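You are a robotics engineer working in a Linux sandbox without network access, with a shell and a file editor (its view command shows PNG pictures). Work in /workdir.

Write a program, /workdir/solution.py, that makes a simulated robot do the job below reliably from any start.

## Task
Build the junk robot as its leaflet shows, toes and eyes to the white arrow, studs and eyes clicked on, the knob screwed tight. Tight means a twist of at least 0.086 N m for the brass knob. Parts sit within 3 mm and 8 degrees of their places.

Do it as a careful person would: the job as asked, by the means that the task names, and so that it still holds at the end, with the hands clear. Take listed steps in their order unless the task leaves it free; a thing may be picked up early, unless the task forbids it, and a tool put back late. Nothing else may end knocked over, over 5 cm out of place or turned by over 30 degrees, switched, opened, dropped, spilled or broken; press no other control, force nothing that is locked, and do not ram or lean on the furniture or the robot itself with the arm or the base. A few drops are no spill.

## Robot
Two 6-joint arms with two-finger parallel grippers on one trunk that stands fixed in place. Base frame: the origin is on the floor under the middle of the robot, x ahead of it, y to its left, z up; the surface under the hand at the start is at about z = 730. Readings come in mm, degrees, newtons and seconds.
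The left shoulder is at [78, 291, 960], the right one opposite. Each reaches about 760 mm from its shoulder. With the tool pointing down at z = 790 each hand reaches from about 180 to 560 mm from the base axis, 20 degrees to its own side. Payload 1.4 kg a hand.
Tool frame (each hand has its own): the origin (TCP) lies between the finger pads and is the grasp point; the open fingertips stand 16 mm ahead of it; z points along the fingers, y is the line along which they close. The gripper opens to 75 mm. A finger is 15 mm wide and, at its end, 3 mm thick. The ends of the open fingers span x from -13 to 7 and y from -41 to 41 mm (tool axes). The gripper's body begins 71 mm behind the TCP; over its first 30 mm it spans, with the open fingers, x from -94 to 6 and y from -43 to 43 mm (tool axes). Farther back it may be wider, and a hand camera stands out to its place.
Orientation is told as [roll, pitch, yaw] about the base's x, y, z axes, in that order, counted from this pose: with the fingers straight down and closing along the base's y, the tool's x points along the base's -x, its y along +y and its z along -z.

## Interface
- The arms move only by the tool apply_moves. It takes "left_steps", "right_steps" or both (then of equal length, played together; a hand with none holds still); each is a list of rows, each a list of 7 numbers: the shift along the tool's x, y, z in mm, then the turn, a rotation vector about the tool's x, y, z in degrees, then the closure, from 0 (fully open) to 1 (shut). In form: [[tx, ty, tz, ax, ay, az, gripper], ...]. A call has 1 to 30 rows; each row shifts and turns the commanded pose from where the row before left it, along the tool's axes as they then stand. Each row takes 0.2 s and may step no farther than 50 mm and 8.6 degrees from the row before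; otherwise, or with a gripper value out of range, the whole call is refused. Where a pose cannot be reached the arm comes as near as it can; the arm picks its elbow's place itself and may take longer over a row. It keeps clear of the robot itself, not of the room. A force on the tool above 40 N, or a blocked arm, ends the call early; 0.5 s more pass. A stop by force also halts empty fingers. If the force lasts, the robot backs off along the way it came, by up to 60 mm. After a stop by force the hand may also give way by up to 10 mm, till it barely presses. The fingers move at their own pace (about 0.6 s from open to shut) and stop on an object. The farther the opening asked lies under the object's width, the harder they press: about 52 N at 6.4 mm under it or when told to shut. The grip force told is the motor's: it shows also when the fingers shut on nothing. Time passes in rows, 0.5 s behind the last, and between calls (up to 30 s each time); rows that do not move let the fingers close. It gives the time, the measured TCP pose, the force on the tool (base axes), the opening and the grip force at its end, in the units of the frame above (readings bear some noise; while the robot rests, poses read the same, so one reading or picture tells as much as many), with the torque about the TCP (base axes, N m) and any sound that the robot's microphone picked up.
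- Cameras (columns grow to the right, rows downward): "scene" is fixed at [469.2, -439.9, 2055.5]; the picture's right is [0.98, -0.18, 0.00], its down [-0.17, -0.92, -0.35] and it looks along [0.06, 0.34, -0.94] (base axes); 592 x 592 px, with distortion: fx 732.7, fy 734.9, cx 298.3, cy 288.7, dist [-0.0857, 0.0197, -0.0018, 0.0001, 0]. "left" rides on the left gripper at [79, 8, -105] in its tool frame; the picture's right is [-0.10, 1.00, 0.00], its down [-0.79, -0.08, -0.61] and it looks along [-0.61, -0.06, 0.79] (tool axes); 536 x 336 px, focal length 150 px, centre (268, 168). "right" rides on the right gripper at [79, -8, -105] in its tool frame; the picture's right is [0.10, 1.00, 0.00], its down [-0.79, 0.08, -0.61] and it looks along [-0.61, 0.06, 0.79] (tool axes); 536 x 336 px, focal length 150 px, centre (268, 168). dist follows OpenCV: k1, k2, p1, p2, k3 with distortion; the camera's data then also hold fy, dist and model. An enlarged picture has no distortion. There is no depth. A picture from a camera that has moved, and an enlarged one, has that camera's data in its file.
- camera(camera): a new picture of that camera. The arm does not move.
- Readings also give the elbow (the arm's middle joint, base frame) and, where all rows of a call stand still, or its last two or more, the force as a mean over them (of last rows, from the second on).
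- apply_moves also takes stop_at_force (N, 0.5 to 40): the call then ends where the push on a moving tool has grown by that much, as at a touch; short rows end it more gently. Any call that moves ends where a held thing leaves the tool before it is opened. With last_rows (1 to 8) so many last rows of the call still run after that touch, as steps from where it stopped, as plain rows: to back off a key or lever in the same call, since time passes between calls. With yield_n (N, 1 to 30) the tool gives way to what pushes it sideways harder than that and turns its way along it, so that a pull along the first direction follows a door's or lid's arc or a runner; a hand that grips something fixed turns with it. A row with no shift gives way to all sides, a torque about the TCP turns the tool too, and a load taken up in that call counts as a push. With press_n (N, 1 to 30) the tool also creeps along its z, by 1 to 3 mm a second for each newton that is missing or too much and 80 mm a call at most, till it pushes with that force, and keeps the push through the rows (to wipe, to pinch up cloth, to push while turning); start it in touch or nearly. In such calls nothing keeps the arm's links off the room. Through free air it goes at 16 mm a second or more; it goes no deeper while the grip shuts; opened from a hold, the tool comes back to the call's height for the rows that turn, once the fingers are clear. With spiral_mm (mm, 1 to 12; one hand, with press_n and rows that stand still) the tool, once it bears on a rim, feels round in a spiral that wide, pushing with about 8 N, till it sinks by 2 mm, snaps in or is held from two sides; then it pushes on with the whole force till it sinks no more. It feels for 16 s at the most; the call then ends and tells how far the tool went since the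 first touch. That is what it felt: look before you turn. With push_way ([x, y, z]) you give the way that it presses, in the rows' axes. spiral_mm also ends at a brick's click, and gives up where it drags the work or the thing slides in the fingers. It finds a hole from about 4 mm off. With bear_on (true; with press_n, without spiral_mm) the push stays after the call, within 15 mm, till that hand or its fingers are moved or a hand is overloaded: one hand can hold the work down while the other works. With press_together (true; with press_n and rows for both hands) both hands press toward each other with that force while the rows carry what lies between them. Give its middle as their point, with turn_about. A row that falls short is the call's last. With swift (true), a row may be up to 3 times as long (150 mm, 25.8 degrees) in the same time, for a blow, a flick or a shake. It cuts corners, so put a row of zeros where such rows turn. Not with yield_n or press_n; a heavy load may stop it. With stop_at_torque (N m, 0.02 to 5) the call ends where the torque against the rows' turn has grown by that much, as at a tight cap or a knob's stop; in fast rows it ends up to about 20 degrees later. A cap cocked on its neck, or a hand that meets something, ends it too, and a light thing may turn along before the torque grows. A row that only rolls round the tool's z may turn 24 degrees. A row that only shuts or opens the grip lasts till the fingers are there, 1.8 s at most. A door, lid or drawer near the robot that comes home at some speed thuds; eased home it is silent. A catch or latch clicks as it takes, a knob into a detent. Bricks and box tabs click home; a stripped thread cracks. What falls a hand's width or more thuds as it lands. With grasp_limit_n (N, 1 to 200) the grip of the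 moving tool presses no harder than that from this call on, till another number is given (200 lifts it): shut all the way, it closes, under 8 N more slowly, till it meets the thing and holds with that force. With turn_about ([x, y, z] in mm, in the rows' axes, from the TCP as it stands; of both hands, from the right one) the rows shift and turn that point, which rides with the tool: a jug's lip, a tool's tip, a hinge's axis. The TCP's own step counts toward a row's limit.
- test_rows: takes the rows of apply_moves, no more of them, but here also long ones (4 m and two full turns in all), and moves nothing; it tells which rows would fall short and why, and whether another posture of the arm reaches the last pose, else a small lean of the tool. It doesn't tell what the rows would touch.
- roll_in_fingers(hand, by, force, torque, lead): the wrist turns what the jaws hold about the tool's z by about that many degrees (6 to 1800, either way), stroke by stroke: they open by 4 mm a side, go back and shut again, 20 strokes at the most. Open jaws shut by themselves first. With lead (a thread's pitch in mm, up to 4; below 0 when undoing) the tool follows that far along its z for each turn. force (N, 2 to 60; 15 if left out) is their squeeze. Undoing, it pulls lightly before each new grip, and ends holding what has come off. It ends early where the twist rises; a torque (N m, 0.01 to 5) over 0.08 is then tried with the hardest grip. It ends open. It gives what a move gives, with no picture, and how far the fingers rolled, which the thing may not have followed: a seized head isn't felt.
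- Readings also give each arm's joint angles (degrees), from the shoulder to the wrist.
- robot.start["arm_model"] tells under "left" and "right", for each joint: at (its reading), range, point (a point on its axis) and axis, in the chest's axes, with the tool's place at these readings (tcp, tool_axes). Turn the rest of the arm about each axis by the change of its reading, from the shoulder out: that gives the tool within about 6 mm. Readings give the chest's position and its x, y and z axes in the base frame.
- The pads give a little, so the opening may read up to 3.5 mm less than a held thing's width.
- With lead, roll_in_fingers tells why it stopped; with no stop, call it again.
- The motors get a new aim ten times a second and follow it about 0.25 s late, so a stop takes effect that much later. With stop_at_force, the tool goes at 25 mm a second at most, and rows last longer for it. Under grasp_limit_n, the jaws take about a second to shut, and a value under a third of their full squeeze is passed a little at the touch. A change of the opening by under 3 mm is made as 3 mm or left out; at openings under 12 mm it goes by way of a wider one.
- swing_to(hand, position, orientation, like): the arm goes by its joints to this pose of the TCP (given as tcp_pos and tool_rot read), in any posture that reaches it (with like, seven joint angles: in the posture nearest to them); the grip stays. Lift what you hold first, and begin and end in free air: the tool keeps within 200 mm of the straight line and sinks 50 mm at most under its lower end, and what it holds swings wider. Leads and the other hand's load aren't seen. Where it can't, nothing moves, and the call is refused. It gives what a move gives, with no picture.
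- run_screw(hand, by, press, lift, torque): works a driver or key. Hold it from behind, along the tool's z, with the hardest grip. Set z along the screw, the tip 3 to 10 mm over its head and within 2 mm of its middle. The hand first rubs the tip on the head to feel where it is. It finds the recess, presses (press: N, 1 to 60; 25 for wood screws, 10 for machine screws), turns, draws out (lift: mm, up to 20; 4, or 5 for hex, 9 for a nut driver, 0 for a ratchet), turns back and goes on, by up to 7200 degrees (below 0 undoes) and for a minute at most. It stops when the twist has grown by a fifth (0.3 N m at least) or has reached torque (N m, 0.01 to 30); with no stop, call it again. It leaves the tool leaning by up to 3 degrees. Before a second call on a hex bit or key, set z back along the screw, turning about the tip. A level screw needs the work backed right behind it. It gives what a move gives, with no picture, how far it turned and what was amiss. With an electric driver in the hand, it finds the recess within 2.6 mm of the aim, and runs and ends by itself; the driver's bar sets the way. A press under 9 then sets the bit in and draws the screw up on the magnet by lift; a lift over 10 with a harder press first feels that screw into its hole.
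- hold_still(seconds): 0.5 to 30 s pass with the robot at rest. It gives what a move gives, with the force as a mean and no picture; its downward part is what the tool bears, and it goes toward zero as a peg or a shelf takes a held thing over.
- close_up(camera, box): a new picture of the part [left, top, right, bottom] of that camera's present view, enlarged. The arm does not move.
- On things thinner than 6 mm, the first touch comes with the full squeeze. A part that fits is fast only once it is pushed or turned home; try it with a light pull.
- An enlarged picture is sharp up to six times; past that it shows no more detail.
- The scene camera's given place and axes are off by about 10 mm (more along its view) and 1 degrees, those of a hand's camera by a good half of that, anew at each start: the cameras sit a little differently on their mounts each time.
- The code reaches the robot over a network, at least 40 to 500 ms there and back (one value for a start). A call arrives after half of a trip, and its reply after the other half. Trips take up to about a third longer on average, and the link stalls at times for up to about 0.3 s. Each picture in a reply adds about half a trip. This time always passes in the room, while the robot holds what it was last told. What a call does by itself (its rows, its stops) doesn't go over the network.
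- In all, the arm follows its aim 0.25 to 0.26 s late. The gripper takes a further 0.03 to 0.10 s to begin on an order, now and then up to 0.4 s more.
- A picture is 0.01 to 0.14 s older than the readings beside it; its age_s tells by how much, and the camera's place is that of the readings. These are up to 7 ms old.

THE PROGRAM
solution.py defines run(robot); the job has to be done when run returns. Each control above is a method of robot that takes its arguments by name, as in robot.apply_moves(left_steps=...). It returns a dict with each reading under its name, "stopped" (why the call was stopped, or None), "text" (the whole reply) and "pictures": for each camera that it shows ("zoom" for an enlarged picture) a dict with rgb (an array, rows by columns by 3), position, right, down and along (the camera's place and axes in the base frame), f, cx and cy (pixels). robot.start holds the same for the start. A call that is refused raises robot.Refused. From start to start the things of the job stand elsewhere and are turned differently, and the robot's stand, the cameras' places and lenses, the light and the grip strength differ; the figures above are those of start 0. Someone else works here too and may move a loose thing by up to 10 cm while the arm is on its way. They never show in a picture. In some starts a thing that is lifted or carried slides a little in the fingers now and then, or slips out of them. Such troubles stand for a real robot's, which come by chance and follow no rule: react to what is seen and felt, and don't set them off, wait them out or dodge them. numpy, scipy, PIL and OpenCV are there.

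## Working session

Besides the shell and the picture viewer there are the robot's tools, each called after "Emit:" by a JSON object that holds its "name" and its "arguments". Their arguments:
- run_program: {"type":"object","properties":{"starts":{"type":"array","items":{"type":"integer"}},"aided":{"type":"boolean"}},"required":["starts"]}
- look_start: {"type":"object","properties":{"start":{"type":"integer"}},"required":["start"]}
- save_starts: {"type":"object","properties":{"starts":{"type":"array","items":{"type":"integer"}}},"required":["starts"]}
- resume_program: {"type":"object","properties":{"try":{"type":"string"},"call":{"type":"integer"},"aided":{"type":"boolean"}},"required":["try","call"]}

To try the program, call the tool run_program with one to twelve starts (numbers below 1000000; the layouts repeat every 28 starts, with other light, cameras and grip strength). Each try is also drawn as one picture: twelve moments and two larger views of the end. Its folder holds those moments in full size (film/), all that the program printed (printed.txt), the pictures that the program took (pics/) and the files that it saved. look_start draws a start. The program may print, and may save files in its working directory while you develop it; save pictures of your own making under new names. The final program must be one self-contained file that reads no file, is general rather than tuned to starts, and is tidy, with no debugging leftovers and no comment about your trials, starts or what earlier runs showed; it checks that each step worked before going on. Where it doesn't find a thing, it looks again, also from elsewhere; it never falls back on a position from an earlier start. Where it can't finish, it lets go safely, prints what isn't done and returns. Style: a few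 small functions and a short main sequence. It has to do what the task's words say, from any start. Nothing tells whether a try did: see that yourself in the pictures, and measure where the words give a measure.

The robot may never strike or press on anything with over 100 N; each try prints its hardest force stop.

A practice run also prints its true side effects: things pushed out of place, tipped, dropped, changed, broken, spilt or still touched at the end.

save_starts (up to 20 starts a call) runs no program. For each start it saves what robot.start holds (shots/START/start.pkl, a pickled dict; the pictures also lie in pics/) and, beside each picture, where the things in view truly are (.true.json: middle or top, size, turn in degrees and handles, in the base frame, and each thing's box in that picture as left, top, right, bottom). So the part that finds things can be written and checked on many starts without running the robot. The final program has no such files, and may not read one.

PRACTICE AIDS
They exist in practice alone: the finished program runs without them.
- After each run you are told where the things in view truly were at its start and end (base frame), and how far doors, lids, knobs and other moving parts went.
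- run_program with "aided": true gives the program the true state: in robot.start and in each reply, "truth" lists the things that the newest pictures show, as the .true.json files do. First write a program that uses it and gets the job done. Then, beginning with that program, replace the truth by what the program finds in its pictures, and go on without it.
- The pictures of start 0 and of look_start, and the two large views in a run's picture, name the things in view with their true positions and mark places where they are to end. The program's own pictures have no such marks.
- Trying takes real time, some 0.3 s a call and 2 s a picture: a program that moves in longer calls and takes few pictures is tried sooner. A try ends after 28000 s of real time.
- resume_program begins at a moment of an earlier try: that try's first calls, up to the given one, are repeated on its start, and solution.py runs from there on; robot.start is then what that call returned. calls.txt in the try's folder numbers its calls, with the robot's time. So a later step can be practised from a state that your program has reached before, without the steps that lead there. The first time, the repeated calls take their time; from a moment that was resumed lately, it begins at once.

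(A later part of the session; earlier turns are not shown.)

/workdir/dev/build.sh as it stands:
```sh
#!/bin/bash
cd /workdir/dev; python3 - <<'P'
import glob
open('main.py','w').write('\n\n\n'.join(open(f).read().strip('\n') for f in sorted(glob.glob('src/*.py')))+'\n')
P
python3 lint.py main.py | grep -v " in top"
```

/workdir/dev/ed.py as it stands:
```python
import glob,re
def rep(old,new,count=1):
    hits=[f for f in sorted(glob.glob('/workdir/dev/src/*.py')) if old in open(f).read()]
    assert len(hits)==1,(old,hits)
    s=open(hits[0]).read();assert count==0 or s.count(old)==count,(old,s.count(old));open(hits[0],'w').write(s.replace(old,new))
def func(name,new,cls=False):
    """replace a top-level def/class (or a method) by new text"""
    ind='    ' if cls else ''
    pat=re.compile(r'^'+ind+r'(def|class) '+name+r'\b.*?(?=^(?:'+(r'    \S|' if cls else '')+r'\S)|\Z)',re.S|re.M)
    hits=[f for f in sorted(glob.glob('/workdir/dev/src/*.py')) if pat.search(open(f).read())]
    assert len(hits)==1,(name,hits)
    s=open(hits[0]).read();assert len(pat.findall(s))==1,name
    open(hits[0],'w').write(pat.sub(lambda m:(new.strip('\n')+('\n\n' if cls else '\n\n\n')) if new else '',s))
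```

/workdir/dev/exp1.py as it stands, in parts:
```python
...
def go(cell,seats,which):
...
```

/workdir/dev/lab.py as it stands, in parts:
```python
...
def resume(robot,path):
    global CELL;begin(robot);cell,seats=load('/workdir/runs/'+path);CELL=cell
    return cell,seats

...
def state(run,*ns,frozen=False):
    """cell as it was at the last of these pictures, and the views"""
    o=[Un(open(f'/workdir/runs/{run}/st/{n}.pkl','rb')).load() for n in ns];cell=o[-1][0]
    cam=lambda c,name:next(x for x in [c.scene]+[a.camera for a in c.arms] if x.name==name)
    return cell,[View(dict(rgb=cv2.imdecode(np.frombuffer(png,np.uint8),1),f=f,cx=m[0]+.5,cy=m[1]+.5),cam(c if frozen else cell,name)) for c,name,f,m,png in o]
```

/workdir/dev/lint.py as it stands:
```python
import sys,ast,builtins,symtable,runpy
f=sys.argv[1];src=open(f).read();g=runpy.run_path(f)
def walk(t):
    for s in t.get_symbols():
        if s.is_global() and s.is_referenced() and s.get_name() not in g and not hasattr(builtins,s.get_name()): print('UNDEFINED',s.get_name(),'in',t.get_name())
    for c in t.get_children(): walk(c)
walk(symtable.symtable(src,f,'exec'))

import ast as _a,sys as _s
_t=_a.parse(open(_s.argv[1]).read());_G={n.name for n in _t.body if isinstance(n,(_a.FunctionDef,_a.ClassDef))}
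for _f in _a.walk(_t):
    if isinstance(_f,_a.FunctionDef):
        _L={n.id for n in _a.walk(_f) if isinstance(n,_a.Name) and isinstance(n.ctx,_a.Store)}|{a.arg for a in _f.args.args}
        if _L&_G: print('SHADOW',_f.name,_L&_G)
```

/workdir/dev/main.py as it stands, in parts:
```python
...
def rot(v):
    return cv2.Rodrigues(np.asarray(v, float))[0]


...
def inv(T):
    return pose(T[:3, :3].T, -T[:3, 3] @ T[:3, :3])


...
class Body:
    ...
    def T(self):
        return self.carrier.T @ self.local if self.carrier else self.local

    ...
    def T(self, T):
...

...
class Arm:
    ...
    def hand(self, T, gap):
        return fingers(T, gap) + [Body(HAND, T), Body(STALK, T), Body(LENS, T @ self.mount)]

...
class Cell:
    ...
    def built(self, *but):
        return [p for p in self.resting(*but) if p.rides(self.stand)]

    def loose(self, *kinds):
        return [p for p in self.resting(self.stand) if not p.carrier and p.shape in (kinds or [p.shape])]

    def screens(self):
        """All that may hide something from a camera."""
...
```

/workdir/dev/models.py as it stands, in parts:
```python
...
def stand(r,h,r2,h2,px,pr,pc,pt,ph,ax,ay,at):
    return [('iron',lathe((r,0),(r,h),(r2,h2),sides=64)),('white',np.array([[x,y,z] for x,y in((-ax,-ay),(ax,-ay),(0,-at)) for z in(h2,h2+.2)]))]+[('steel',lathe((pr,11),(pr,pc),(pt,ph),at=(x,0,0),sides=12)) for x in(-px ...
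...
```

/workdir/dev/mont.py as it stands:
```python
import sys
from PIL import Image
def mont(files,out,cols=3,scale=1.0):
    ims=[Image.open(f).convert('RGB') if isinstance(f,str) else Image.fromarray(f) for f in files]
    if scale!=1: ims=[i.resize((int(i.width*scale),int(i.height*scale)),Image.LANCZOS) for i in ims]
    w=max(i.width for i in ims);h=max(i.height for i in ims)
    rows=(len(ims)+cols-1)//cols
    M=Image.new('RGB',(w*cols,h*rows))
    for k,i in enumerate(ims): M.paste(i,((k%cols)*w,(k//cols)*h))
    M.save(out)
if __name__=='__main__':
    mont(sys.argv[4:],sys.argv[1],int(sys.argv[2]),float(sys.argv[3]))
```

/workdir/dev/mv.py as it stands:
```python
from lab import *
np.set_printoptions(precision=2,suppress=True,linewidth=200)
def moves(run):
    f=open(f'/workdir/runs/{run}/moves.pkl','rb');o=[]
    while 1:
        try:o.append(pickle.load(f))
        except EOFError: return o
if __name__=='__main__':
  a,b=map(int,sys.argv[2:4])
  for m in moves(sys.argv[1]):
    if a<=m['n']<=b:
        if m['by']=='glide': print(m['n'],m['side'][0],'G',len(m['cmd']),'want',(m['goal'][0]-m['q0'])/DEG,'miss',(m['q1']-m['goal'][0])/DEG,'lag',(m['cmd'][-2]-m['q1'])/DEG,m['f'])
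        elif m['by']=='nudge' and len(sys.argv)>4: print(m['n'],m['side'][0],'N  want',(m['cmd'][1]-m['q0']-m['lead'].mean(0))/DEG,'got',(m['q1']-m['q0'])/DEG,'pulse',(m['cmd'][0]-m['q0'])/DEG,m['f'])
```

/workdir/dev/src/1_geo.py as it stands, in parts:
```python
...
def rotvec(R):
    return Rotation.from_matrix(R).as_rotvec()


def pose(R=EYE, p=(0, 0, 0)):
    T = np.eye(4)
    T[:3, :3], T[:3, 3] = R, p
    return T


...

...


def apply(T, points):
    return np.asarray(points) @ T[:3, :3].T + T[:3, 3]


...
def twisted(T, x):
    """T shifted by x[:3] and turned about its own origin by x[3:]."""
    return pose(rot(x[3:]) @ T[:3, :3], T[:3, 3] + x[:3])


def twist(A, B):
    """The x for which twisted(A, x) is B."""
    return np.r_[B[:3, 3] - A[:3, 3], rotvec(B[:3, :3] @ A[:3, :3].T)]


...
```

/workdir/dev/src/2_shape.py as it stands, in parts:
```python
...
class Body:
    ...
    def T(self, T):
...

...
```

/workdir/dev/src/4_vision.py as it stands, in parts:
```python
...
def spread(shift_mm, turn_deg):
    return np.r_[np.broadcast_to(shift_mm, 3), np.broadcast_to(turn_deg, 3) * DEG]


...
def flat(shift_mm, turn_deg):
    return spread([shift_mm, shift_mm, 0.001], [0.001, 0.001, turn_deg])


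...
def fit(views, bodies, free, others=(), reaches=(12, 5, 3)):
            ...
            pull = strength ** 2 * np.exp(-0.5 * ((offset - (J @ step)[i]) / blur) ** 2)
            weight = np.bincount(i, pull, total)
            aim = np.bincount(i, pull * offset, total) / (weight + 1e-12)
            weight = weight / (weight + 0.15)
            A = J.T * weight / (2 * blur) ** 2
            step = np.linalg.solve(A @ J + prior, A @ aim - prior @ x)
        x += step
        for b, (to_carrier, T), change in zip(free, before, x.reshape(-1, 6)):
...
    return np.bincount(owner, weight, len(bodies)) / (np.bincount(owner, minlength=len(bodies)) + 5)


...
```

```bash
cd /workdir/dev; cat > e_.py <<'E'
from ed import *
rep('''def apply(T, points):''','''def rigid(T):
    """T without the rounding errors that products heap up."""
    return pose(rot(rotvec(T[:3, :3])), T[:3, 3])


def apply(T, points):''')
rep("self.local = inv(self.carrier.T) @ T if self.carrier else T","self.local = rigid(inv(self.carrier.T) @ T) if self.carrier else T")
rep("b.local = to_carrier @ twisted(T, change)","b.local = rigid(to_carrier @ twisted(T, change))")
E
python3 e_.py; ./build.sh; cat > ../solution.py <<'E'
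import sys; sys.path.insert(0,'/workdir/dev')
from lab import *
import exp1
def run(robot):
  try:
    cell,seats=resume(robot,'022_start0/ck512.pkl')
    for b in cell.parts+[a.camera for a in cell.arms]+[cell.scene]:
        if b.local is not None: b.local=rigid(b.local)
    exp1.go(cell,seats,[12,13,16,17,18])
  except Exception: traceback.print_exc(limit=-3,file=sys.stdout)
E
cat dv.py
```

```text
"""dev helpers"""
import os
for v in ('OMP_NUM_THREADS','OPENBLAS_NUM_THREADS'): os.environ[v]='1'
import pickle,json,time,sys,glob
import main
from main import *
from mont import mont
from PIL import Image
np.set_printoptions(precision=2,suppress=True,linewidth=190)
def camT(p): return pose(Rotation.from_matrix(np.array([p['right'],p['down'],p['along']]).T).as_matrix(),p['position'])
def Cam(T):
    c=Body(None,T);c.gain=np.ones(3,np.float32);return c
def draw(v,bodies,occ=(),z=1,crop=None,gamma=.75,fitto=None):
    U=[outline(v,b,[*bodies,*occ],600)[1] for b in bodies];A=np.vstack(U)
    im=(255*(v.rgb/255.)**gamma).astype(np.uint8);o=np.zeros(2);size=v.size*z
    if crop:
        B=U[0] if len(U[0]) else v.pixels(apply(bodies[0].T,bodies[0].shape.corners))
        if fitto: z=crop/np.ptp(B,axis=0).max()/fitto
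        o=((B.max(0)+B.min(0))/2+.5)*z-crop/2;size=(crop,crop)
    im=cv2.warpAffine(im,np.array([[z,0,(z-1)/2-o[0]],[0,z,(z-1)/2-o[1]]]),tuple(map(int,size)),flags=cv2.INTER_CUBIC)
    for p in np.rint((A+.5)*z-.5-o).astype(int):
        if 0<=p[0]<im.shape[1] and 0<=p[1]<im.shape[0]: im[p[1],p[0]]=(0,255,0)
    return im
def label(im,t): cv2.putText(im,str(t),(2,11),0,.38,(0,0,0),3);cv2.putText(im,str(t),(2,11),0,.38,(255,255,0));return im
def bundle(make,par,obs,free,reaches=(10,6,4,3,3,3),step=1.,sig=None,crease=.5):
    """make(**par)->pieces; obs: list of (view,[bodies],[others]); bodies with .param use the shape. free: {body:sigma6}"""
    names=list(par);p0=np.array([par[n] for n in names],float);p=p0.copy();F=list(free);T0=[b.T for b in F];idx={b:len(p)+6*k for k,b in enumerate(F)}
    x=np.zeros(len(p)+6*len(F));prior=np.diag(1/np.r_[[(sig or {}).get(n,2.) for n in names],np.concatenate([free[b] for b in F])]**2)
    for R in reaches:
        pcs=make(**dict(zip(names,p)));sh=Shape(*pcs,step=step,crease=crease)
        dV=[[ (q[1]-o[1])/.01 for q,o in zip(make(**dict(zip(names,p+.01*e))),pcs)] for e in np.eye(len(p))]
        segs=[np.unique(np.sort(np.vstack([pc.hull.simplices[:,[a,b]] for a,b in((0,1),(1,2),(0,2))]),1),axis=0) for pc in sh.pieces]
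        for v,B,O in obs:
            for b in B:
                if getattr(b,'param',0): b.shape=sh
        blocks=[]
        for v,B,O in obs:
            for b in B:
                P,u,n,k=outline(v,b,[*B,*O],400)
                if len(P)<4: continue
                c=apply(inv(v.camera.T),P);g=np.c_[n,-(n*c[:,:2]).sum(1)/c[:,2]]*v.f/c[:,2:]@v.camera.T[:3,:3].T
                Jp=np.zeros((len(P),len(p)));cols=list(range(len(p)));Js=[Jp]
                if getattr(b,'param',0):
                    L=apply(inv(b.T),P);gl=g@b.T[:3,:3]
                    for kk in set(k):
                        m=k==kk;V=sh.pieces[kk].corners;a,bb=V[segs[kk][:,0]],V[segs[kk][:,1]];d=bb-a
                        t=(((L[m][:,None]-a)*d).sum(2)/(d*d).sum(1)).clip(0,1);e=norm(L[m][:,None]-a-t[...,None]*d).argmin(1);t=t[np.arange(len(e)),e][:,None]
                        for j in range(len(p)): Jp[m,j]=((dV[j][kk][segs[kk][e,0]]*(1-t)+dV[j][kk][segs[kk][e,1]]*t)*gl[m]).sum(1)
                for o,s in ((getattr(b,'root',b),1),(v.camera,-1)):
                    if o in idx: Js.append(s*np.c_[g,np.cross(P-o.T[:3,3],g)]);cols+=range(idx[o],idx[o]+6)
                blocks.append((np.hstack(Js),np.array(cols),*edges_near(v,u,n,b.shape.colours[k],R)[:3]))
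        d=0*x
        for bl in np.geomspace(max(R/2.5,1),max(R/6,.7),5):
            H=prior.copy();r=-prior@x;sc=[]
            for J,cols,i,off,st in blocks:
                w=st**2*np.exp(-.5*((off-(J@d[cols])[i])/bl)**2);W=np.bincount(i,w,len(J));t=np.bincount(i,w*off,len(J))/(W+1e-12);W=W/(W+.15)
                A=J.T*W/(2*bl)**2;H[np.ix_(cols,cols)]+=A@J;r[cols]+=A@t;sc.append(W.mean())
            d=np.linalg.solve(H,r)
        x+=d;p=p0+x[:len(p)]
        for b,T in zip(F,T0): b.T=twisted(T,x[idx[b]:idx[b]+6])
    sd=np.sqrt(np.diag(np.linalg.inv(H)))
    print(' '.join(f'{n}={v:.2f}({s:.2f})' for n,v,s in zip(names,p,sd)),'score %.2f'%np.mean(sc))
    return dict(zip(names,p)),sc

COLOURS.update(hole=COLOURS['any'],black=COLOURS['dark'],thread=COLOURS['red'],spring=COLOURS['any'],board=COLOURS['any'])
FLAT=flat(1,1.15);LOOSE=spread(1,.23)
```

Emit:
{"name": "resume_program", "arguments": {"try": "022_start0", "call": 512}}

```text
start 0: the program ran to its end; ended at 823 s after 3 calls; force stops 0; side effects: none; picture: runs/027_start0/film.png
truly, at the start (base frame, mm): iron stand middle [527.0, 32.0, 791.0], turned -45.0 degrees; copper shoe middle [354.0, 74.0, 748.0], turned 114.0 degrees; red cotton reel middle [620.0, -73.0, 758.0], turned -46.0 degrees; china bead middle [343.0, -118.0, 737.0], turned -143.0 degrees; copper shoe middle [319.0, -8.0, 748.0], turned -26.0 degrees; red cotton reel middle [400.0, -66.0, 758.0], turned 38.0 degrees; china bead middle [450.0, -124.0, 749.0], turned -87.0 degrees; tea tin middle [414.0, 258.0, 824.0], turned 136.0 degrees; spring arm middle [553.0, -69.0, 748.0], turned 131.0 degrees; spring arm middle [739.0, -52.0, 748.0], turned -161.0 degrees; red cog middle [395.0, 45.0, 748.0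], turned 138.0 degrees; collar cog middle [426.0, 122.0, 748.0], turned -45.0 degrees; spice tin middle [660.0, 7.0, 760.0], turned -45.0 degrees; bell dome middle [370.0, 175.0, 753.0], turned -45.0 degrees; blue bead middle [482.0, 124.0, 749.0], turned -31.0 degrees; shoulder stud middle [269.0, 78.0, 748.0], turned -45.0 degrees
truly, at the end (base frame, mm): iron stand middle [527.0, 32.0, 791.0], turned -45.0 degrees; copper shoe middle [533.0, 11.0, 764.0], turned -45.0 degrees; red cotton reel middle [541.0, 19.0, 786.0], turned -20.0 degrees; china bead middle [513.0, 46.0, 809.0], turned -115.0 degrees; copper shoe middle [505.0, 38.0, 764.0], turned -46.0 degrees; red cotton reel middle [513.0, 46.0, 786.0], turned 52.0 degrees; china bead middle [540.0, 19.0, 809.0], turned -74.0 degrees; tea tin middle [522.0, 27.0, 898.0], turned -45.0 degrees; spring arm middle [553.0, -69.0, 748.0], turned 131.0 degrees; spring arm middle [739.0, -52.0, 748.0], turned -161.0 degrees; red cog middle [395.0, 45.0, 748.0], turned 138.0 degrees; collar cog middle [426.0, 122.0, 748.0], turned -45.0 degrees; spice tin middle [660.0, 7.0, 760.0], turned -45.0 degrees; bell dome middle [370.0, 175.0, 753.0], turned -45.0 degrees; blue bead middle [482.0, 124.0, 749.0], turned -31.0 degrees; shoulder stud middle [269.0, 78.0, 748.0], turned -45.0 degrees
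#512   plan 0.43
#512 take collar cog left lean 37.5 [419.35 122.64 748.1 ]
Traceback (most recent call last):
  File "/workdir/dev/main.py", line 55, in rigid
    return pose(rot(rotvec(T[:3, :3])), T[:3, 3])
                    ~~~~~~^^^^^^^^^^^
  File "/workdir/dev/main.py", line 36, in rotvec
    return Rotation.from_matrix(R).as_rotvec()
           ~~~~~~~~~~~~~~~~~~~~^^^
  File "scipy/spatial/transform/_rotation.pyx", line 1143, in scipy.spatial.transform._rotation.Rotation.from_matrix
ValueError: Non-positive determinant (left-handed or null coordinate frame) in rotation matrix 0: [[-0.09 -1.   -0.01]
 [-0.8   0.07 -0.6 ]
 [-0.6   0.04  0.8 ]].
```

```bash
cd /workdir/dev; cat > e_.py <<'E'
from ed import *
rep("    return pose(rot(rotvec(T[:3, :3])), T[:3, 3])","    R = T[:3, :3]\n    return pose(1.5 * R - 0.5 * R @ R.T @ R, T[:3, 3])")
E
python3 e_.py; ./build.sh; timeout 500 python3 smoke.py 0 16 18 2>&1 | tail -3
```

```text
#96   trim 0 [-0.  0. -0.]
#97   gap 18.86 19 [0 0 0]
smoke ok
```

Emit:
{"name": "resume_program", "arguments": {"try": "022_start0", "call": 512}}

```text
start 0: the program ran to its end; ended at 1540 s after 397 calls; force stops 0; side effects: none; picture: runs/028_start0/film.png
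truly, at the start (base frame, mm): iron stand middle [527.0, 32.0, 791.0], turned -45.0 degrees; copper shoe middle [354.0, 74.0, 748.0], turned 114.0 degrees; red cotton reel middle [620.0, -73.0, 758.0], turned -46.0 degrees; china bead middle [343.0, -118.0, 737.0], turned -143.0 degrees; copper shoe middle [319.0, -8.0, 748.0], turned -26.0 degrees; red cotton reel middle [400.0, -66.0, 758.0], turned 38.0 degrees; china bead middle [450.0, -124.0, 749.0], turned -87.0 degrees; tea tin middle [414.0, 258.0, 824.0], turned 136.0 degrees; spring arm middle [553.0, -69.0, 748.0], turned 131.0 degrees; spring arm middle [739.0, -52.0, 748.0], turned -161.0 degrees; red cog middle [395.0, 45.0, 748.0], turned 138.0 degrees; collar cog middle [426.0, 122.0, 748.0], turned -45.0 degrees; spice tin middle [660.0, 7.0, 760.0], turned -45.0 degrees; bell dome middle [370.0, 175.0, 753.0], turned -45.0 degrees; blue bead middle [482.0, 124.0, 749.0], turned -31.0 degrees; shoulder stud middle [269.0, 78.0, 748.0], turned -45.0 degrees
truly, at the end (base frame, mm): iron stand middle [531.0, 30.0, 791.0], turned -30.0 degrees; copper shoe middle [542.0, 11.0, 764.0], turned -29.0 degrees; copper shoe middle [509.0, 29.0, 764.0], turned -31.0 degrees; red cotton reel middle [514.0, 39.0, 786.0], turned 66.0 degrees; tea tin middle [527.0, 23.0, 898.0], turned -31.0 degrees; spring arm middle [553.0, -69.0, 748.0], turned 131.0 degrees; spring arm middle [739.0, -52.0, 748.0], turned -161.0 degrees; red cog middle [395.0, 45.0, 748.0], turned 138.0 degrees; spice tin middle [529.0, 27.0, 916.0], turned -32.0 degrees; bell dome middle [531.0, 30.0, 945.0], turned -47.0 degrees; blue bead middle [531.0, 30.0, 963.0], turned -2.0 degrees; shoulder stud middle [441.0, -47.0, 748.0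], turned 44.0 degrees; button eye middle [624.0, 83.0, 747.0], turned -179.0 degrees; button eye middle [513.0, -198.0, 747.0], turned 56.0 degrees; brass knob middle [531.0, 29.0, 981.0], turned 153.0 degrees; grey project board middle [502.0, 7.0, 736.0], turned -45.0 degrees
m 4 [ 0.22  0.17 -0.57]
#722   work [0.49 0.45] [-1.06 -0.42 10.19] [ 0.34  0.58 -0.  ] [-2.1  0.  -0.7]
#723   trim 1 [-0.19 -0.13 -0.89]
#725   work [0.49 0.42] [-0.02 -0.55 10.35] [ 0.24  0.43 -0.  ] [2.5 1.9 0.5]
#725   trim 0 [-0.07  0.06 -0.49]
#728   work [0.49 0.46] [ 0.17 -0.05 -2.1 ] [-0.71  0.93  0.  ] [1.8 1.9 1.6]
#731   work [0.48 0.29] [ 0.35  0.06 -4.12] [-0.32 -0.1   0.  ] [-6.4 -2.2 -5.3]
#734   work [0.47 0.39] [ 0.06 -0.02 -4.  ] [ 0.   -1.97 -0.02] [-1.9 -2.5 -2.5]
#742   seat 0.11 [0.07 0.03 1.77] [-0.25  0.24 32.98]
#746   seat 0.39 [0.12 0.06 6.34] [ 0.1  -0.19 29.34]
== ckpt 746 clock 1117 cpu 19 real 524
#746 arc left -122.35
#752   sees 0.52 0.85 [-0.04  0.02 -0.06 -0.01 -0.02 -0.  ]
#754   sees 0.63 0.88 [-0.04  0.03  0.23 -0.01 -0.01 -0.  ]
#761   trim 6 [0.52 0.56 0.46]
#766 end [-0.91  0.67  3.59 -0.56 -0.64 -0.08]
#768 stroke 0 8 10.0 25.2 out 6.1 0.0 [-2.2 -0.2 -1.5] [0.51 1.16 0.15]
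#773 end [-0.5  -1.59  3.06 -0.42 -0.28 -0.04]
#775 stroke 1 8 10.8 25.3 out 5.66 0.0 [-6.7  0.2 -3.1] [-0.27 -1.63  0.27]
#781 stroke 2 8 10.6 25.2 out 5.22 0.01 [-2.  -0.6  0. ] [0.12 0.55 0.8 ]
#787 stroke 3 8 7.5 25.1 out 4.92 0.02 [-0.7  0.4  0.4] [-0.    0.69 -0.62]
#793 stroke 4 8 10.8 25.3 out 4.61 0.06 [5.3 0.6 4. ] [-0.76 -0.11 -0.47]
#800 stroke 5 8 10.7 25.1 out 4.33 -0.03 [-3.8  0.4 -1.5] [0.73 0.05 0.1 ]
#806 stroke 6 8 10.4 25.5 out 4.05 0.01 [-3.2  1.4  0.3] [-0.4   0.26  0.27]
#812 stroke 7 8 10.4 25.1 out 3.64 -0.01 [-0.4  0.1  0.6] [ 0.03 -0.33 -0.29]
#820 stroke 8 8 10.3 25.1 out 3.35 -0.01 [-1.8  0.2  0.5] [0.59 0.21 0.11]
#828 stroke 9 8 11.0 25.5 out 3.1 -0.01 [-6.3  0.7 -1.4] [-0.3  -0.13  0.09]
#835 stroke 10 8 8.9 25.2 out 2.64 0.05 [1.2 0.4 0.6] [-0.02  0.17  0.05]
#842 stroke 11 8 10.2 25.3 out 2.3 -0.02 [-6.5  0.6 -2. ] [ 0.01 -0.5   0.65]
#850 stroke 12 8 11.0 25.3 out 1.92 0.01 [-0.3 -0.8  0.4] [-0.49 -0.02 -0.81]
#856 stroke 13 8 10.9 25.3 out 1.44 0.01 [-2.3  0.4  0.4] [1.06 0.85 0.03]
#862 stroke 14 8 10.7 25.1 out 1.28 -0.04 [-4.2  0.5 -0.3] [-0.75 -0.16  0.08]
#869 stroke 15 8 10.2 25.2 out 0.69 0.01 [0.3 0.  0.8] [ 0.1  -0.59 -0.49]
#876 stroke 16 8 11.0 25.5 out 0.39 0.04 [-2.7 -0.8 -0.5] [0.49 0.83 0.47]
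== ckpt 876 clock 1477 cpu 23 real 1896
#882 stroke 17 8 10.9 25.1 out 0.41 0.03 [-6.7  0.7 -2.8] [0.49 0.44 0.1 ]
== ckpt 882 clock 1496 cpu 24 real 1996
TROUBLE stopped in row 29 (left hand): the held thing left the tool; the commanded pose is now the measured one
== ckpt 909 clock 1540 cpu 25 real 2121
```

```bash
cd /workdir/runs/028_start0; cat printed.txt | cut -c1-150 | grep -v "trim\|sees\|hold" | head -70; tail -32 calls.txt | cut -c1-220; ls ov | tail -22; cd ../../dev; python3 mv.py 028_start0 870 890
```

```text
#512   plan 0.43
#512 take collar cog left lean 37.5 [419.35 122.64 748.1 ]
#522   gap 14.4 16 [0.2 0.1 0.3]
#524   mounting 0.17 0.0
#532   work [0.56 0.57] [-1.09 -1.97 10.64] [ 0.39  0.17 -0.  ] [ 3.1 -1.2  0.7]
#539   work [0.58 0.54] [-0.06 -0.18 10.37] [ 0.3  -0.22 -0.  ] [-2.6  1.6 -2.2]
#542   work [0.54 0.59] [ 0.53 -0.09 -4.32] [1.12 1.01 0.  ] [-3.1  1.8 -1.5]
#545   work [0.45 0.61] [  0.03   0.33 -94.25] [-0.04 -0.12 -0.  ] [ 0.  -0.2 -0.6]
#554   seat 0.43 [ 0.37  0.22 -0.08] [-0.03 -0.18 29.  ]
== ckpt 554 clock 872 cpu 4 real 91
#554   plan 1.0
#554 take spice tin right lean 52.5 [651.79   2.69 760.1 ]
#570   gap 49.4 50 [2.  1.5 0.4]
#572   mounting 0.34 0.0
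#582   work [0.65 0.6 ] [ 1.21 -5.31  2.6 ] [-1.13  1.29  0.01] [ 1.3  0.5 -0.7]
#591   work [0.65 0.62] [-0.59 -0.54  6.8 ] [0.09 0.61 0.  ] [-0.2  0.6 -1. ]
#594   work [0.66 0.64] [-0.39  0.06 -8.32] [-0.4   2.06  0.  ] [-1.1 -1.6 -1.6]
#597   work [0.7 0.6] [  1.21  -0.32 -80.01] [0.26 0.08 0.  ] [-0.6  0.1 -0.8]
#604   seat 0.63 [-0.19 -0.21  0.17] [ 0.09  0.09 -1.27]
== ckpt 604 clock 945 cpu 8 real 205
#604   plan 0.69
#604 take bell dome left lean 37.5 [363.55 175.88 753.1 ]
#617   gap 42.1 44 [ 0.5  0.1 -0.2]
#619   mounting 0.15 0.0
#627   work [0.62 0.56] [-2.56 -0.95 13.9 ] [0.39 0.51 0.  ] [-0.5 -0.2 -0.3]
#637   work [0.64 0.57] [-0.12 -1.88 15.48] [-0.46  0.35 -0.  ] [-3.2  2.  -2.6]
#640   work [0.65 0.57] [-0.44 -0.17 15.7 ] [-0.16  0.17 -0.  ] [-2.7  0.7 -1.7]
#643   work [0.64 0.53] [ 0.56  0.15 -2.93] [0.88 1.82 0.01] [-4.4  1.2 -3.5]
#646   work [0.63 0.47] [  0.79   0.05 -46.19] [-0.08  0.17  0.  ] [ 3.8 -1.7  2.3]
#652   seat 0.62 [0.58 0.11 0.29] [ 0.27 -0.11 30.06]
== ckpt 652 clock 1007 cpu 11 real 303
#652   plan 0.58
#652 take blue bead left lean 37.5 [475.36 124.02 749.1 ]
#661   gap 17.5 19 [-0.1  0.2 -0.7]
#663   mounting 0.16 0.0
#670   work [0.7  0.37] [ 2.05 -2.23 15.32] [ 0.   -0.64 -0.  ] [ 0.2 -0.1 -1.3]
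#674   work [0.68 0.38] [-0.58  0.25 14.51] [ 0.72 -0.66 -0.  ] [-3.2  1.2 -1.6]
#677   work [0.65 0.48] [ 0.24  0.03 -8.98] [2.67 1.25 0.  ] [-1.9  1.5 -1.3]
#680   work [0.45 0.45] [  0.59   0.12 -23.83] [0.06 0.36 0.  ] [ 3.  -1.1  1.4]
#687   seat 0.47 [0.51 0.31 0.34] [ 0.35  0.53 60.9 ]
== ckpt 687 clock 1049 cpu 14 real 380
#687   plan 0.61
#687 take brass knob right lean 45.0 [ 585.59 -183.96  753.05]
#697   gap 24.5 25.5 [-1.1 -0.6 -0.2]
#699   mounting 0.37 0.0
#708   work [0.47 0.44] [-3.58  0.59 10.59] [-2.25 -0.35  0.  ] [ 0.4  1.2 -0.5]
#713   work [0.47 0.44] [ 0.09 -0.72 10.65] [-3.07 -0.06  0.01] [-1.6 -0.9 -2. ]
#716   work [0.47 0.44] [ 0.74 -1.12  9.53] [-0.02  0.54  0.  ] [2.3 2.6 0.8]
#722   work [0.49 0.45] [-1.06 -0.42 10.19] [ 0.34  0.58 -0.  ] [-2.1  0.  -0.7]
#725   work [0.49 0.42] [-0.02 -0.55 10.35] [ 0.24  0.43 -0.  ] [2.5 1.9 0.5]
#728   work [0.49 0.46] [ 0.17 -0.05 -2.1 ] [-0.71  0.93  0.  ] [1.8 1.9 1.6]
#731   work [0.48 0.29] [ 0.35  0.06 -4.12] [-0.32 -0.1   0.  ] [-6.4 -2.2 -5.3]
#734   work [0.47 0.39] [ 0.06 -0.02 -4.  ] [ 0.   -1.97 -0.02] [-1.9 -2.5 -2.5]
#742   seat 0.11 [0.07 0.03 1.77] [-0.25  0.24 32.98]
#746   seat 0.39 [0.12 0.06 6.34] [ 0.1  -0.19 29.34]
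== ckpt 746 clock 1117 cpu 19 real 524
#746 arc left -122.35
#766 end [-0.91  0.67  3.59 -0.56 -0.64 -0.08]
#768 stroke 0 8 10.0 25.2 out 6.1 0.0 [-2.2 -0.2 -1.5] [0.51 1.16 0.15]
#773 end [-0.5  -1.59  3.06 -0.42 -0.28 -0.04]
#775 stroke 1 8 10.8 25.3 out 5.66 0.0 [-6.7  0.2 -3.1] [-0.27 -1.63  0.27]
#781 stroke 2 8 10.6 25.2 out 5.22 0.01 [-2.  -0.6  0. ] [0.12 0.55 0.8 ]
#787 stroke 3 8 7.5 25.1 out 4.92 0.02 [-0.7  0.4  0.4] [-0.    0.69 -0.62]
#793 stroke 4 8 10.8 25.3 out 4.61 0.06 [5.3 0.6 4. ] [-0.76 -0.11 -0.47]
#800 stroke 5 8 10.7 25.1 out 4.33 -0.03 [-3.8  0.4 -1.5] [0.73 0.05 0.1 ]
#806 stroke 6 8 10.4 25.5 out 4.05 0.01 [-3.2  1.4  0.3] [-0.4   0.26  0.27]
#812 stroke 7 8 10.4 25.1 out 3.64 -0.01 [-0.4  0.1  0.6] [ 0.03 -0.33 -0.29]
#820 stroke 8 8 10.3 25.1 out 3.35 -0.01 [-1.8  0.2  0.5] [0.59 0.21 0.11]
#828 stroke 9 8 11.0 25.5 out 3.1 -0.01 [-6.3  0.7 -1.4] [-0.3  -0.13  0.09]
#835 stroke 10 8 8.9 25.2 out 2.64 0.05 [1.2 0.4 0.6] [-0.02  0.17  0.05]
878 1486.6 s apply_moves
879 1488.5 s apply_moves
880 1489.5 s apply_moves
881 1496.0 s apply_moves
882 1496.1 s close_up
883 1498.1 s apply_moves
884 1505.4 s apply_moves
885 1506.2 s swing_to
886 1507.0 s apply_moves
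887 1508.1 s apply_moves
888 1510.4 s apply_moves
889 1517.1 s apply_moves
890 1519.2 s apply_moves
891 1519.4 s close_up
892 1519.6 s close_up
893 1519.8 s close_up
894 1520.0 s close_up
895 1520.2 s close_up
896 1520.4 s close_up
897 1520.6 s close_up
898 1520.8 s close_up
899 1521.0 s close_up
900 1521.2 s close_up
901 1521.5 s close_up
902 1528.7 s apply_moves
903 1530.7 s apply_moves
904 1530.8 s close_up
905 1531.1 s close_up
906 1538.1 s apply_moves
907 1539.8 s apply_moves
908 1539.9 s close_up
909 1540.2 s close_up
0768_see.jpg
0773_see.jpg
0775_see.jpg
0781_see.jpg
0787_see.jpg
0793_see.jpg
0800_see.jpg
0806_see.jpg
0812_see.jpg
0820_see.jpg
0828_see.jpg
0835_see.jpg
0842_see.jpg
0850_see.jpg
0856_see.jpg
0862_see.jpg
0869_see.jpg
0876_see.jpg
0882_see.jpg
0904_hand.jpg
0908_hand.jpg
0909_seat.jpg
873 l G 36 want [  27.03    0.84   -0.8     1.91 -115.71  121.04] miss [-0.18 -0.73  0.63 -0.75  0.22 -1.26] lag [ 0.5   1.9  -1.1   1.79 -1.22  1.77] [-2.7 -0.8 -0.5]
875 l G 29 want [ -26.59   -0.94    1.29   -1.85  114.48 -119.82] miss [-0.1   0.2  -0.32  0.51  0.13 -0.26] lag [-0.26  0.97 -0.15  0.53  1.12 -0.8 ] [-1.7  2.1 -0.6]
879 l G 36 want [  26.64    2.98   -4.68    4.68 -114.14  121.63] miss [-0.33 -0.59  0.07 -0.27  0.33 -0.98] lag [ 0.65  1.66 -0.38  1.05 -1.33  1.49] [-6.7  0.7 -2.8]
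881 l G 29 want [ -26.38   -2.63    5.32   -5.37  113.8  -120.51] miss [-0.13  0.02 -0.18  0.11 -0.13 -0.31] lag [-0.18  1.05 -0.13  0.68  1.32 -0.62] [-2.   3.1 -1.8]
888 l G 8 want [-1.02  0.88 -5.21  3.55  0.73 -1.05] miss [ 0.15 -0.5   0.92 -0.14  0.42  0.1 ] lag [-0.4   1.56 -1.14  0.87  0.83 -0.87] [-0.8  1.2  0.8]
890 l G 37 want [ 93.87 -56.12  42.62  40.26  48.32 -35.08] miss [-0.21 -0.7   0.2   0.1   0.1  -0.01] lag [ 0.53 -1.21  0.95  0.7   0.94 -0.82] [-0.2 -0.7  0.2]
```

View /workdir/runs/028_start0/film.png

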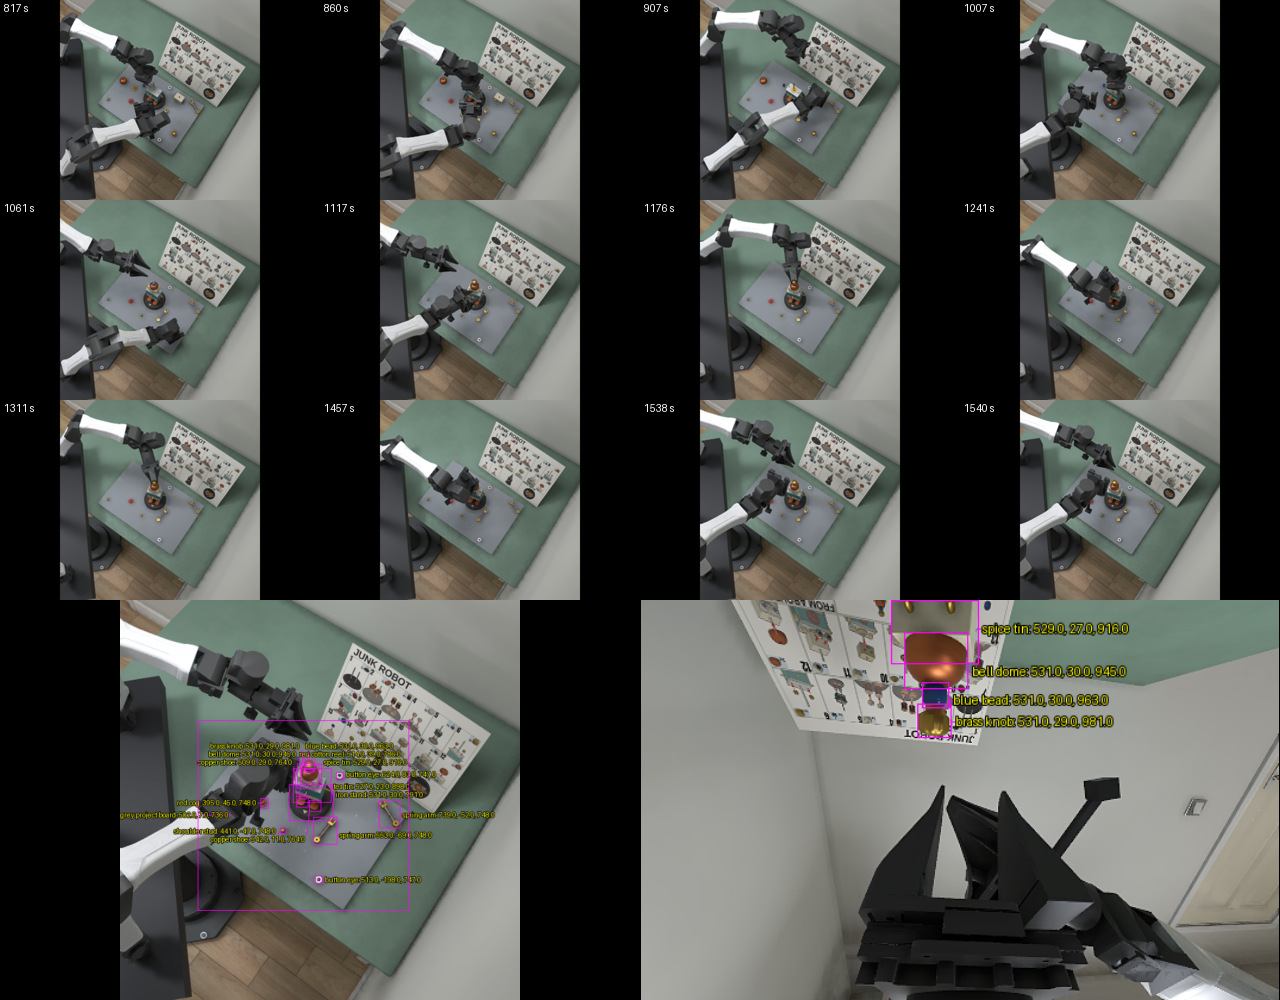

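```bash
cd /workdir/runs/028_start0/ov; python3 ../../../dev/mont.py /workdir/tmp/m.png 4 0.65 0754_see.jpg 0766_see.jpg 0768_see.jpg 0775_see.jpg 0793_see.jpg 0812_see.jpg 0835_see.jpg 0856_see.jpg 0869_see.jpg 0876_see.jpg 0882_see.jpg 0904_hand.jpg
```

```text
(no output)
```

View /workdir/tmp/m.png

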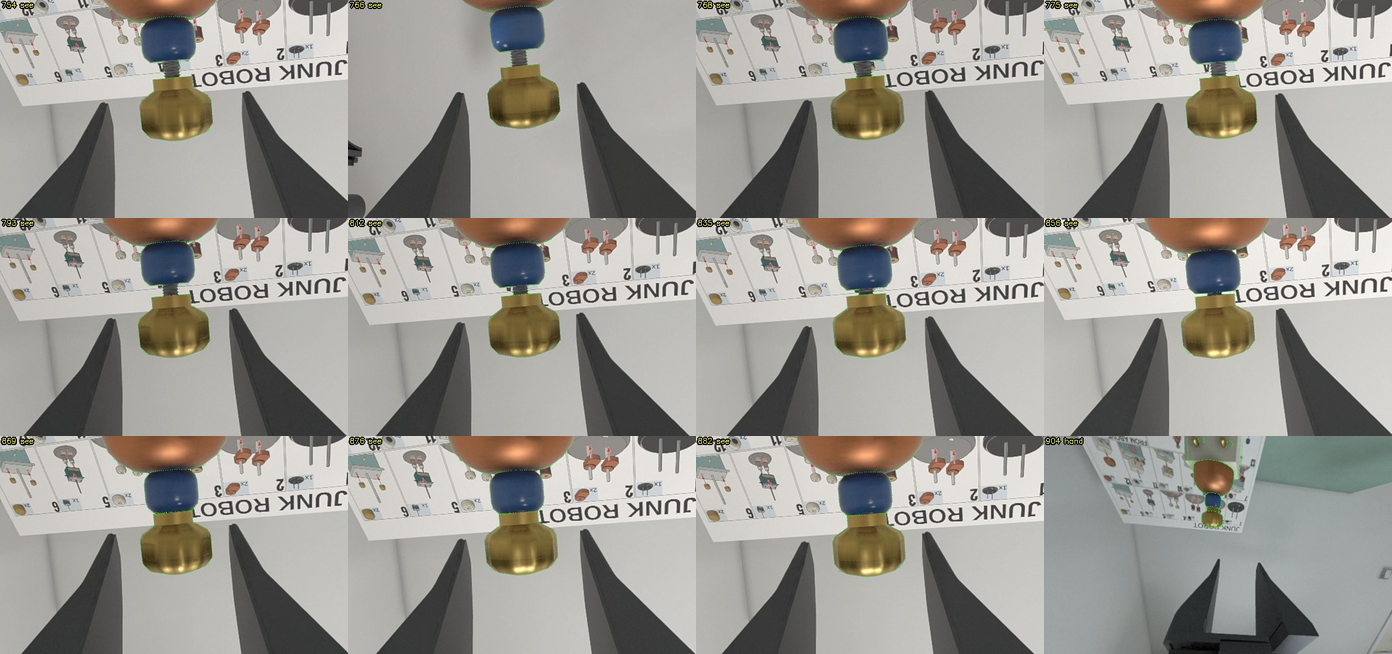

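```bash
cd /workdir/dev; cat > t_.py <<'E'
from lab import *
for f in sorted(glob.glob('../runs/028_start0/ov/*hand.jpg'))[-14:]:
    n=int(f.split('/')[-1][:4]);cell,(v,)=state('028_start0',n)
    fit([v],[cell.board]+cell.loose(),{v.camera:spread(1.2,.3)},cell.screens(),(8,4,3))
    T=cell.stand.T
    s=fit([v],cell.built(),{cell.stand:flat(4,10)},cell.screens(),(25,8,4,3))
    print(n,v.camera.name,twist(T,cell.stand.T)/spread(1,1),s[[0,7]])
E
python3 t_.py; python3 mv.py 028_start0 724 800
```

```text
667 left [ 0.31 -0.08 -0.    0.    0.   -0.26] [0.66 0.52]
668 right [ 0.72  0.47 -0.   -0.    0.   -0.19] [0.   0.52]
684 left [ 1.4  -0.3  -0.   -0.    0.    2.12] [0.   0.49]
686 right [-0.85  0.56 -0.   -0.   -0.    0.92] [0.   0.49]
690 right [-0.8   0.49  0.   -0.    0.   -0.09] [0.62 0.59]
705 left [ 1.54  0.61 -0.   -0.    0.    0.54] [0.   0.46]
706 right [ 0.87 -0.71 -0.   -0.   -0.   -0.12] [0.   0.64]
739 right [ 5.87 -2.25  0.   -0.   -0.   13.89] [0.   0.43]
741 left [ 3.69 -0.45 -0.   -0.    0.   15.23] [0.   0.36]
743 right [-0.11  0.21 -0.   -0.   -0.   15.3 ] [0.   0.16]
745 left [-0.2  -0.36 -0.   -0.    0.   14.58] [0.   0.33]
751 left [ 4.04 -0.7  -0.   -0.   -0.   15.08] [0.   0.56]
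904 right [ 7.2  -1.73  0.   -0.   -0.   13.22] [0. 0.]
908 left [ 4.85  0.49 -0.   -0.    0.   13.28] [0. 0.]
726 r G 9 want [0.   1.91 0.   0.   0.   0.  ] miss [ 0.01 -0.76  0.36 -0.2   0.    0.06] lag [ 0.18  2.18 -0.79 -0.27 -0.15 -0.17] [1.8 1.9 1.6]
729 r G 14 want [ -3.6    3.53  -5.31   4.52  17.17 -21.07] miss [-0.08 -1.02  1.27 -1.18 -1.21  1.79] lag [-0.13  2.44 -2.6   1.74  2.04 -2.77] [-6.4 -2.2 -5.3]
732 r G 21 want [  7.43   1.99  -2.53   2.72 -34.85  43.15] miss [-0.15 -0.86  0.34 -0.07  0.13 -0.83] lag [ 0.73  2.28 -1.67  0.63 -1.25  1.61] [-1.9 -2.5 -2.5]
736 r G 6 want [-0.06  1.8  -5.64  3.82  0.03 -0.05] miss [ 0.01 -0.88  0.9  -0.66 -0.   -0.05] lag [ 0.18  2.3  -2.23  1.22 -0.15 -0.05] [3.1 2.6 3. ]
737 r G 6 want [ 0.21  0.36 -2.95  2.65 -0.13  0.18] miss [-0.09 -0.06 -0.45 -0.07  0.06  0.04] lag [ 0.68  1.78 -1.18  0.93 -1.18  0.73] [0.9 0.5 1.4]
738 r G 17 want [ -8.63 -35.82  87.99 -93.59  15.4  -24.88] miss [-0.01  0.6   0.28 -0.39 -0.02  0.11] lag [-0.2   1.15  0.17 -1.09  0.84 -1.1 ] [ 0.4 -0.1 -1.9]
748 r G 33 want [-105.94  -35.69   -9.16  106.22    5.09   -4.61] miss [-0.05 -0.44 -1.1   0.63 -0.24 -0.42] lag [-0.15 -1.62 -0.31  0.26  1.07 -0.62] [0.4 0.9 0. ]
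749 l G 16 want [-12.22  55.72 -84.67  76.32  45.5  -56.36] miss [ 0.05  0.28 -0.41  0.22 -0.77  0.05] lag [-0.56  0.86  0.04  0.62  1.73 -0.98] [-2.6  4.5 -1.6]
750 l G 6 want [ 0.94 -0.55  2.23 -3.1   0.32  1.55] miss [ 0.19  0.54 -0.86  0.17 -0.18  0.06] lag [ 0.23 -2.05  2.01 -1.93  1.44  0.63] [-2.4  2.7 -1.8]
753 l G 7 want [-0.34 -2.27  6.57 -4.46 -0.2   0.69] miss [ 0.19  0.28  1.09 -1.11  0.01  0.3 ] lag [-0.73 -2.06  0.37 -0.74 -1.    0.36] [ 0.2 -1.4  0.3]
755 l G 5 want [-0.29 -0.99  1.7  -0.92  0.06 -0.53] miss [ 0.15  0.99 -0.43  0.05 -0.04  0.12] lag [-0.78 -2.9   1.59 -1.6   0.21 -1.07] [ 3.2 -3.9  1. ]
764 l G 37 want [  26.76    2.83   -4.5     5.23 -113.64  122.3 ] miss [-0.12  0.31 -0.72  0.36  0.32 -0.38] lag [ 0.45  0.68  0.56  0.37 -1.32  0.89] [-2.2 -0.2 -1.5]
767 l G 30 want [ -26.57   -3.52    6.13   -6.5   113.49 -122.  ] miss [ 0.05  0.17 -0.23  0.06 -0.32  0.47] lag [-0.68  0.83  0.07  0.67  1.66 -1.43] [ 2.  -2.1  0.4]
771 l G 36 want [  26.42    3.41   -5.55    5.9  -113.37  121.85] miss [-0.04  0.17 -0.75  0.92  0.68 -0.18] lag [ 0.37  0.74  0.64 -0.22 -1.68  0.69] [-6.7  0.2 -3.1]
774 l G 30 want [ -26.52   -3.88    6.97   -7.34  113.04 -121.89] miss [ 0.09 -0.01  0.03  0.03  0.01 -0.13] lag [-0.74  0.92 -0.14  0.68  1.5  -1.06] [-1.7  2.8 -1. ]
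778 l G 36 want [  26.69    3.39   -5.56    6.27 -113.91  121.94] miss [ 0.06  0.5  -1.3   0.87  0.32 -0.3 ] lag [ 0.26  0.42  1.18 -0.18 -1.32  0.81] [-2.  -0.6  0. ]
780 l G 30 want [ -26.7    -3.91    6.61   -7.06  113.72 -121.43] miss [-0.05 -0.61  1.2  -1.09  0.05  0.25] lag [-0.61  1.53 -1.32  1.78  1.45 -1.38] [-3.6  3.8 -2.6]
784 l G 35 want [  26.77    5.33   -9.11    8.87 -114.65  121.49] miss [ 0.07  0.65 -1.63  1.18  0.22 -0.17] lag [ 0.25  0.57  1.21 -0.19 -1.22  0.68] [-0.7  0.4  0.4]
786 l G 30 want [ -26.83   -5.23   10.46   -9.59  114.35 -121.38] miss [-0.04 -0.21  0.61 -0.56 -0.21 -0.01] lag [-0.6   1.43 -1.04  1.55  1.69 -1.25] [-2.7  3.9 -1.4]
790 l G 36 want [  26.83    4.28   -7.18    7.56 -113.89  122.26] miss [-0.2   0.63 -1.55  0.88  0.2  -0.4 ] lag [ 0.52  0.69  0.82  0.39 -1.2   0.91] [5.3 0.6 4. ]
792 l G 30 want [ -26.64   -4.58    7.73   -7.49  114.25 -121.86] miss [-0.17  0.29 -0.26  0.26  0.25 -0.21] lag [-0.44  1.03 -0.47  1.01  1.33 -1.04] [0.  1.2 0.9]
797 l G 37 want [  27.12    1.5    -1.97    2.57 -116.07  120.92] miss [-0.23 -0.21  0.18 -0.05  0.26 -0.69] lag [ 0.55  1.38 -0.77  1.19 -1.26  1.2 ] [-3.8  0.4 -1.5]
799 l G 30 want [ -26.65   -1.72    2.37   -2.86  114.56 -119.76] miss [-0.02  0.29 -0.58  0.53  0.1  -0.34] lag [-0.5   0.88 -0.02  0.62  1.36 -0.81] [-0.3  1.5 -0.6]
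```

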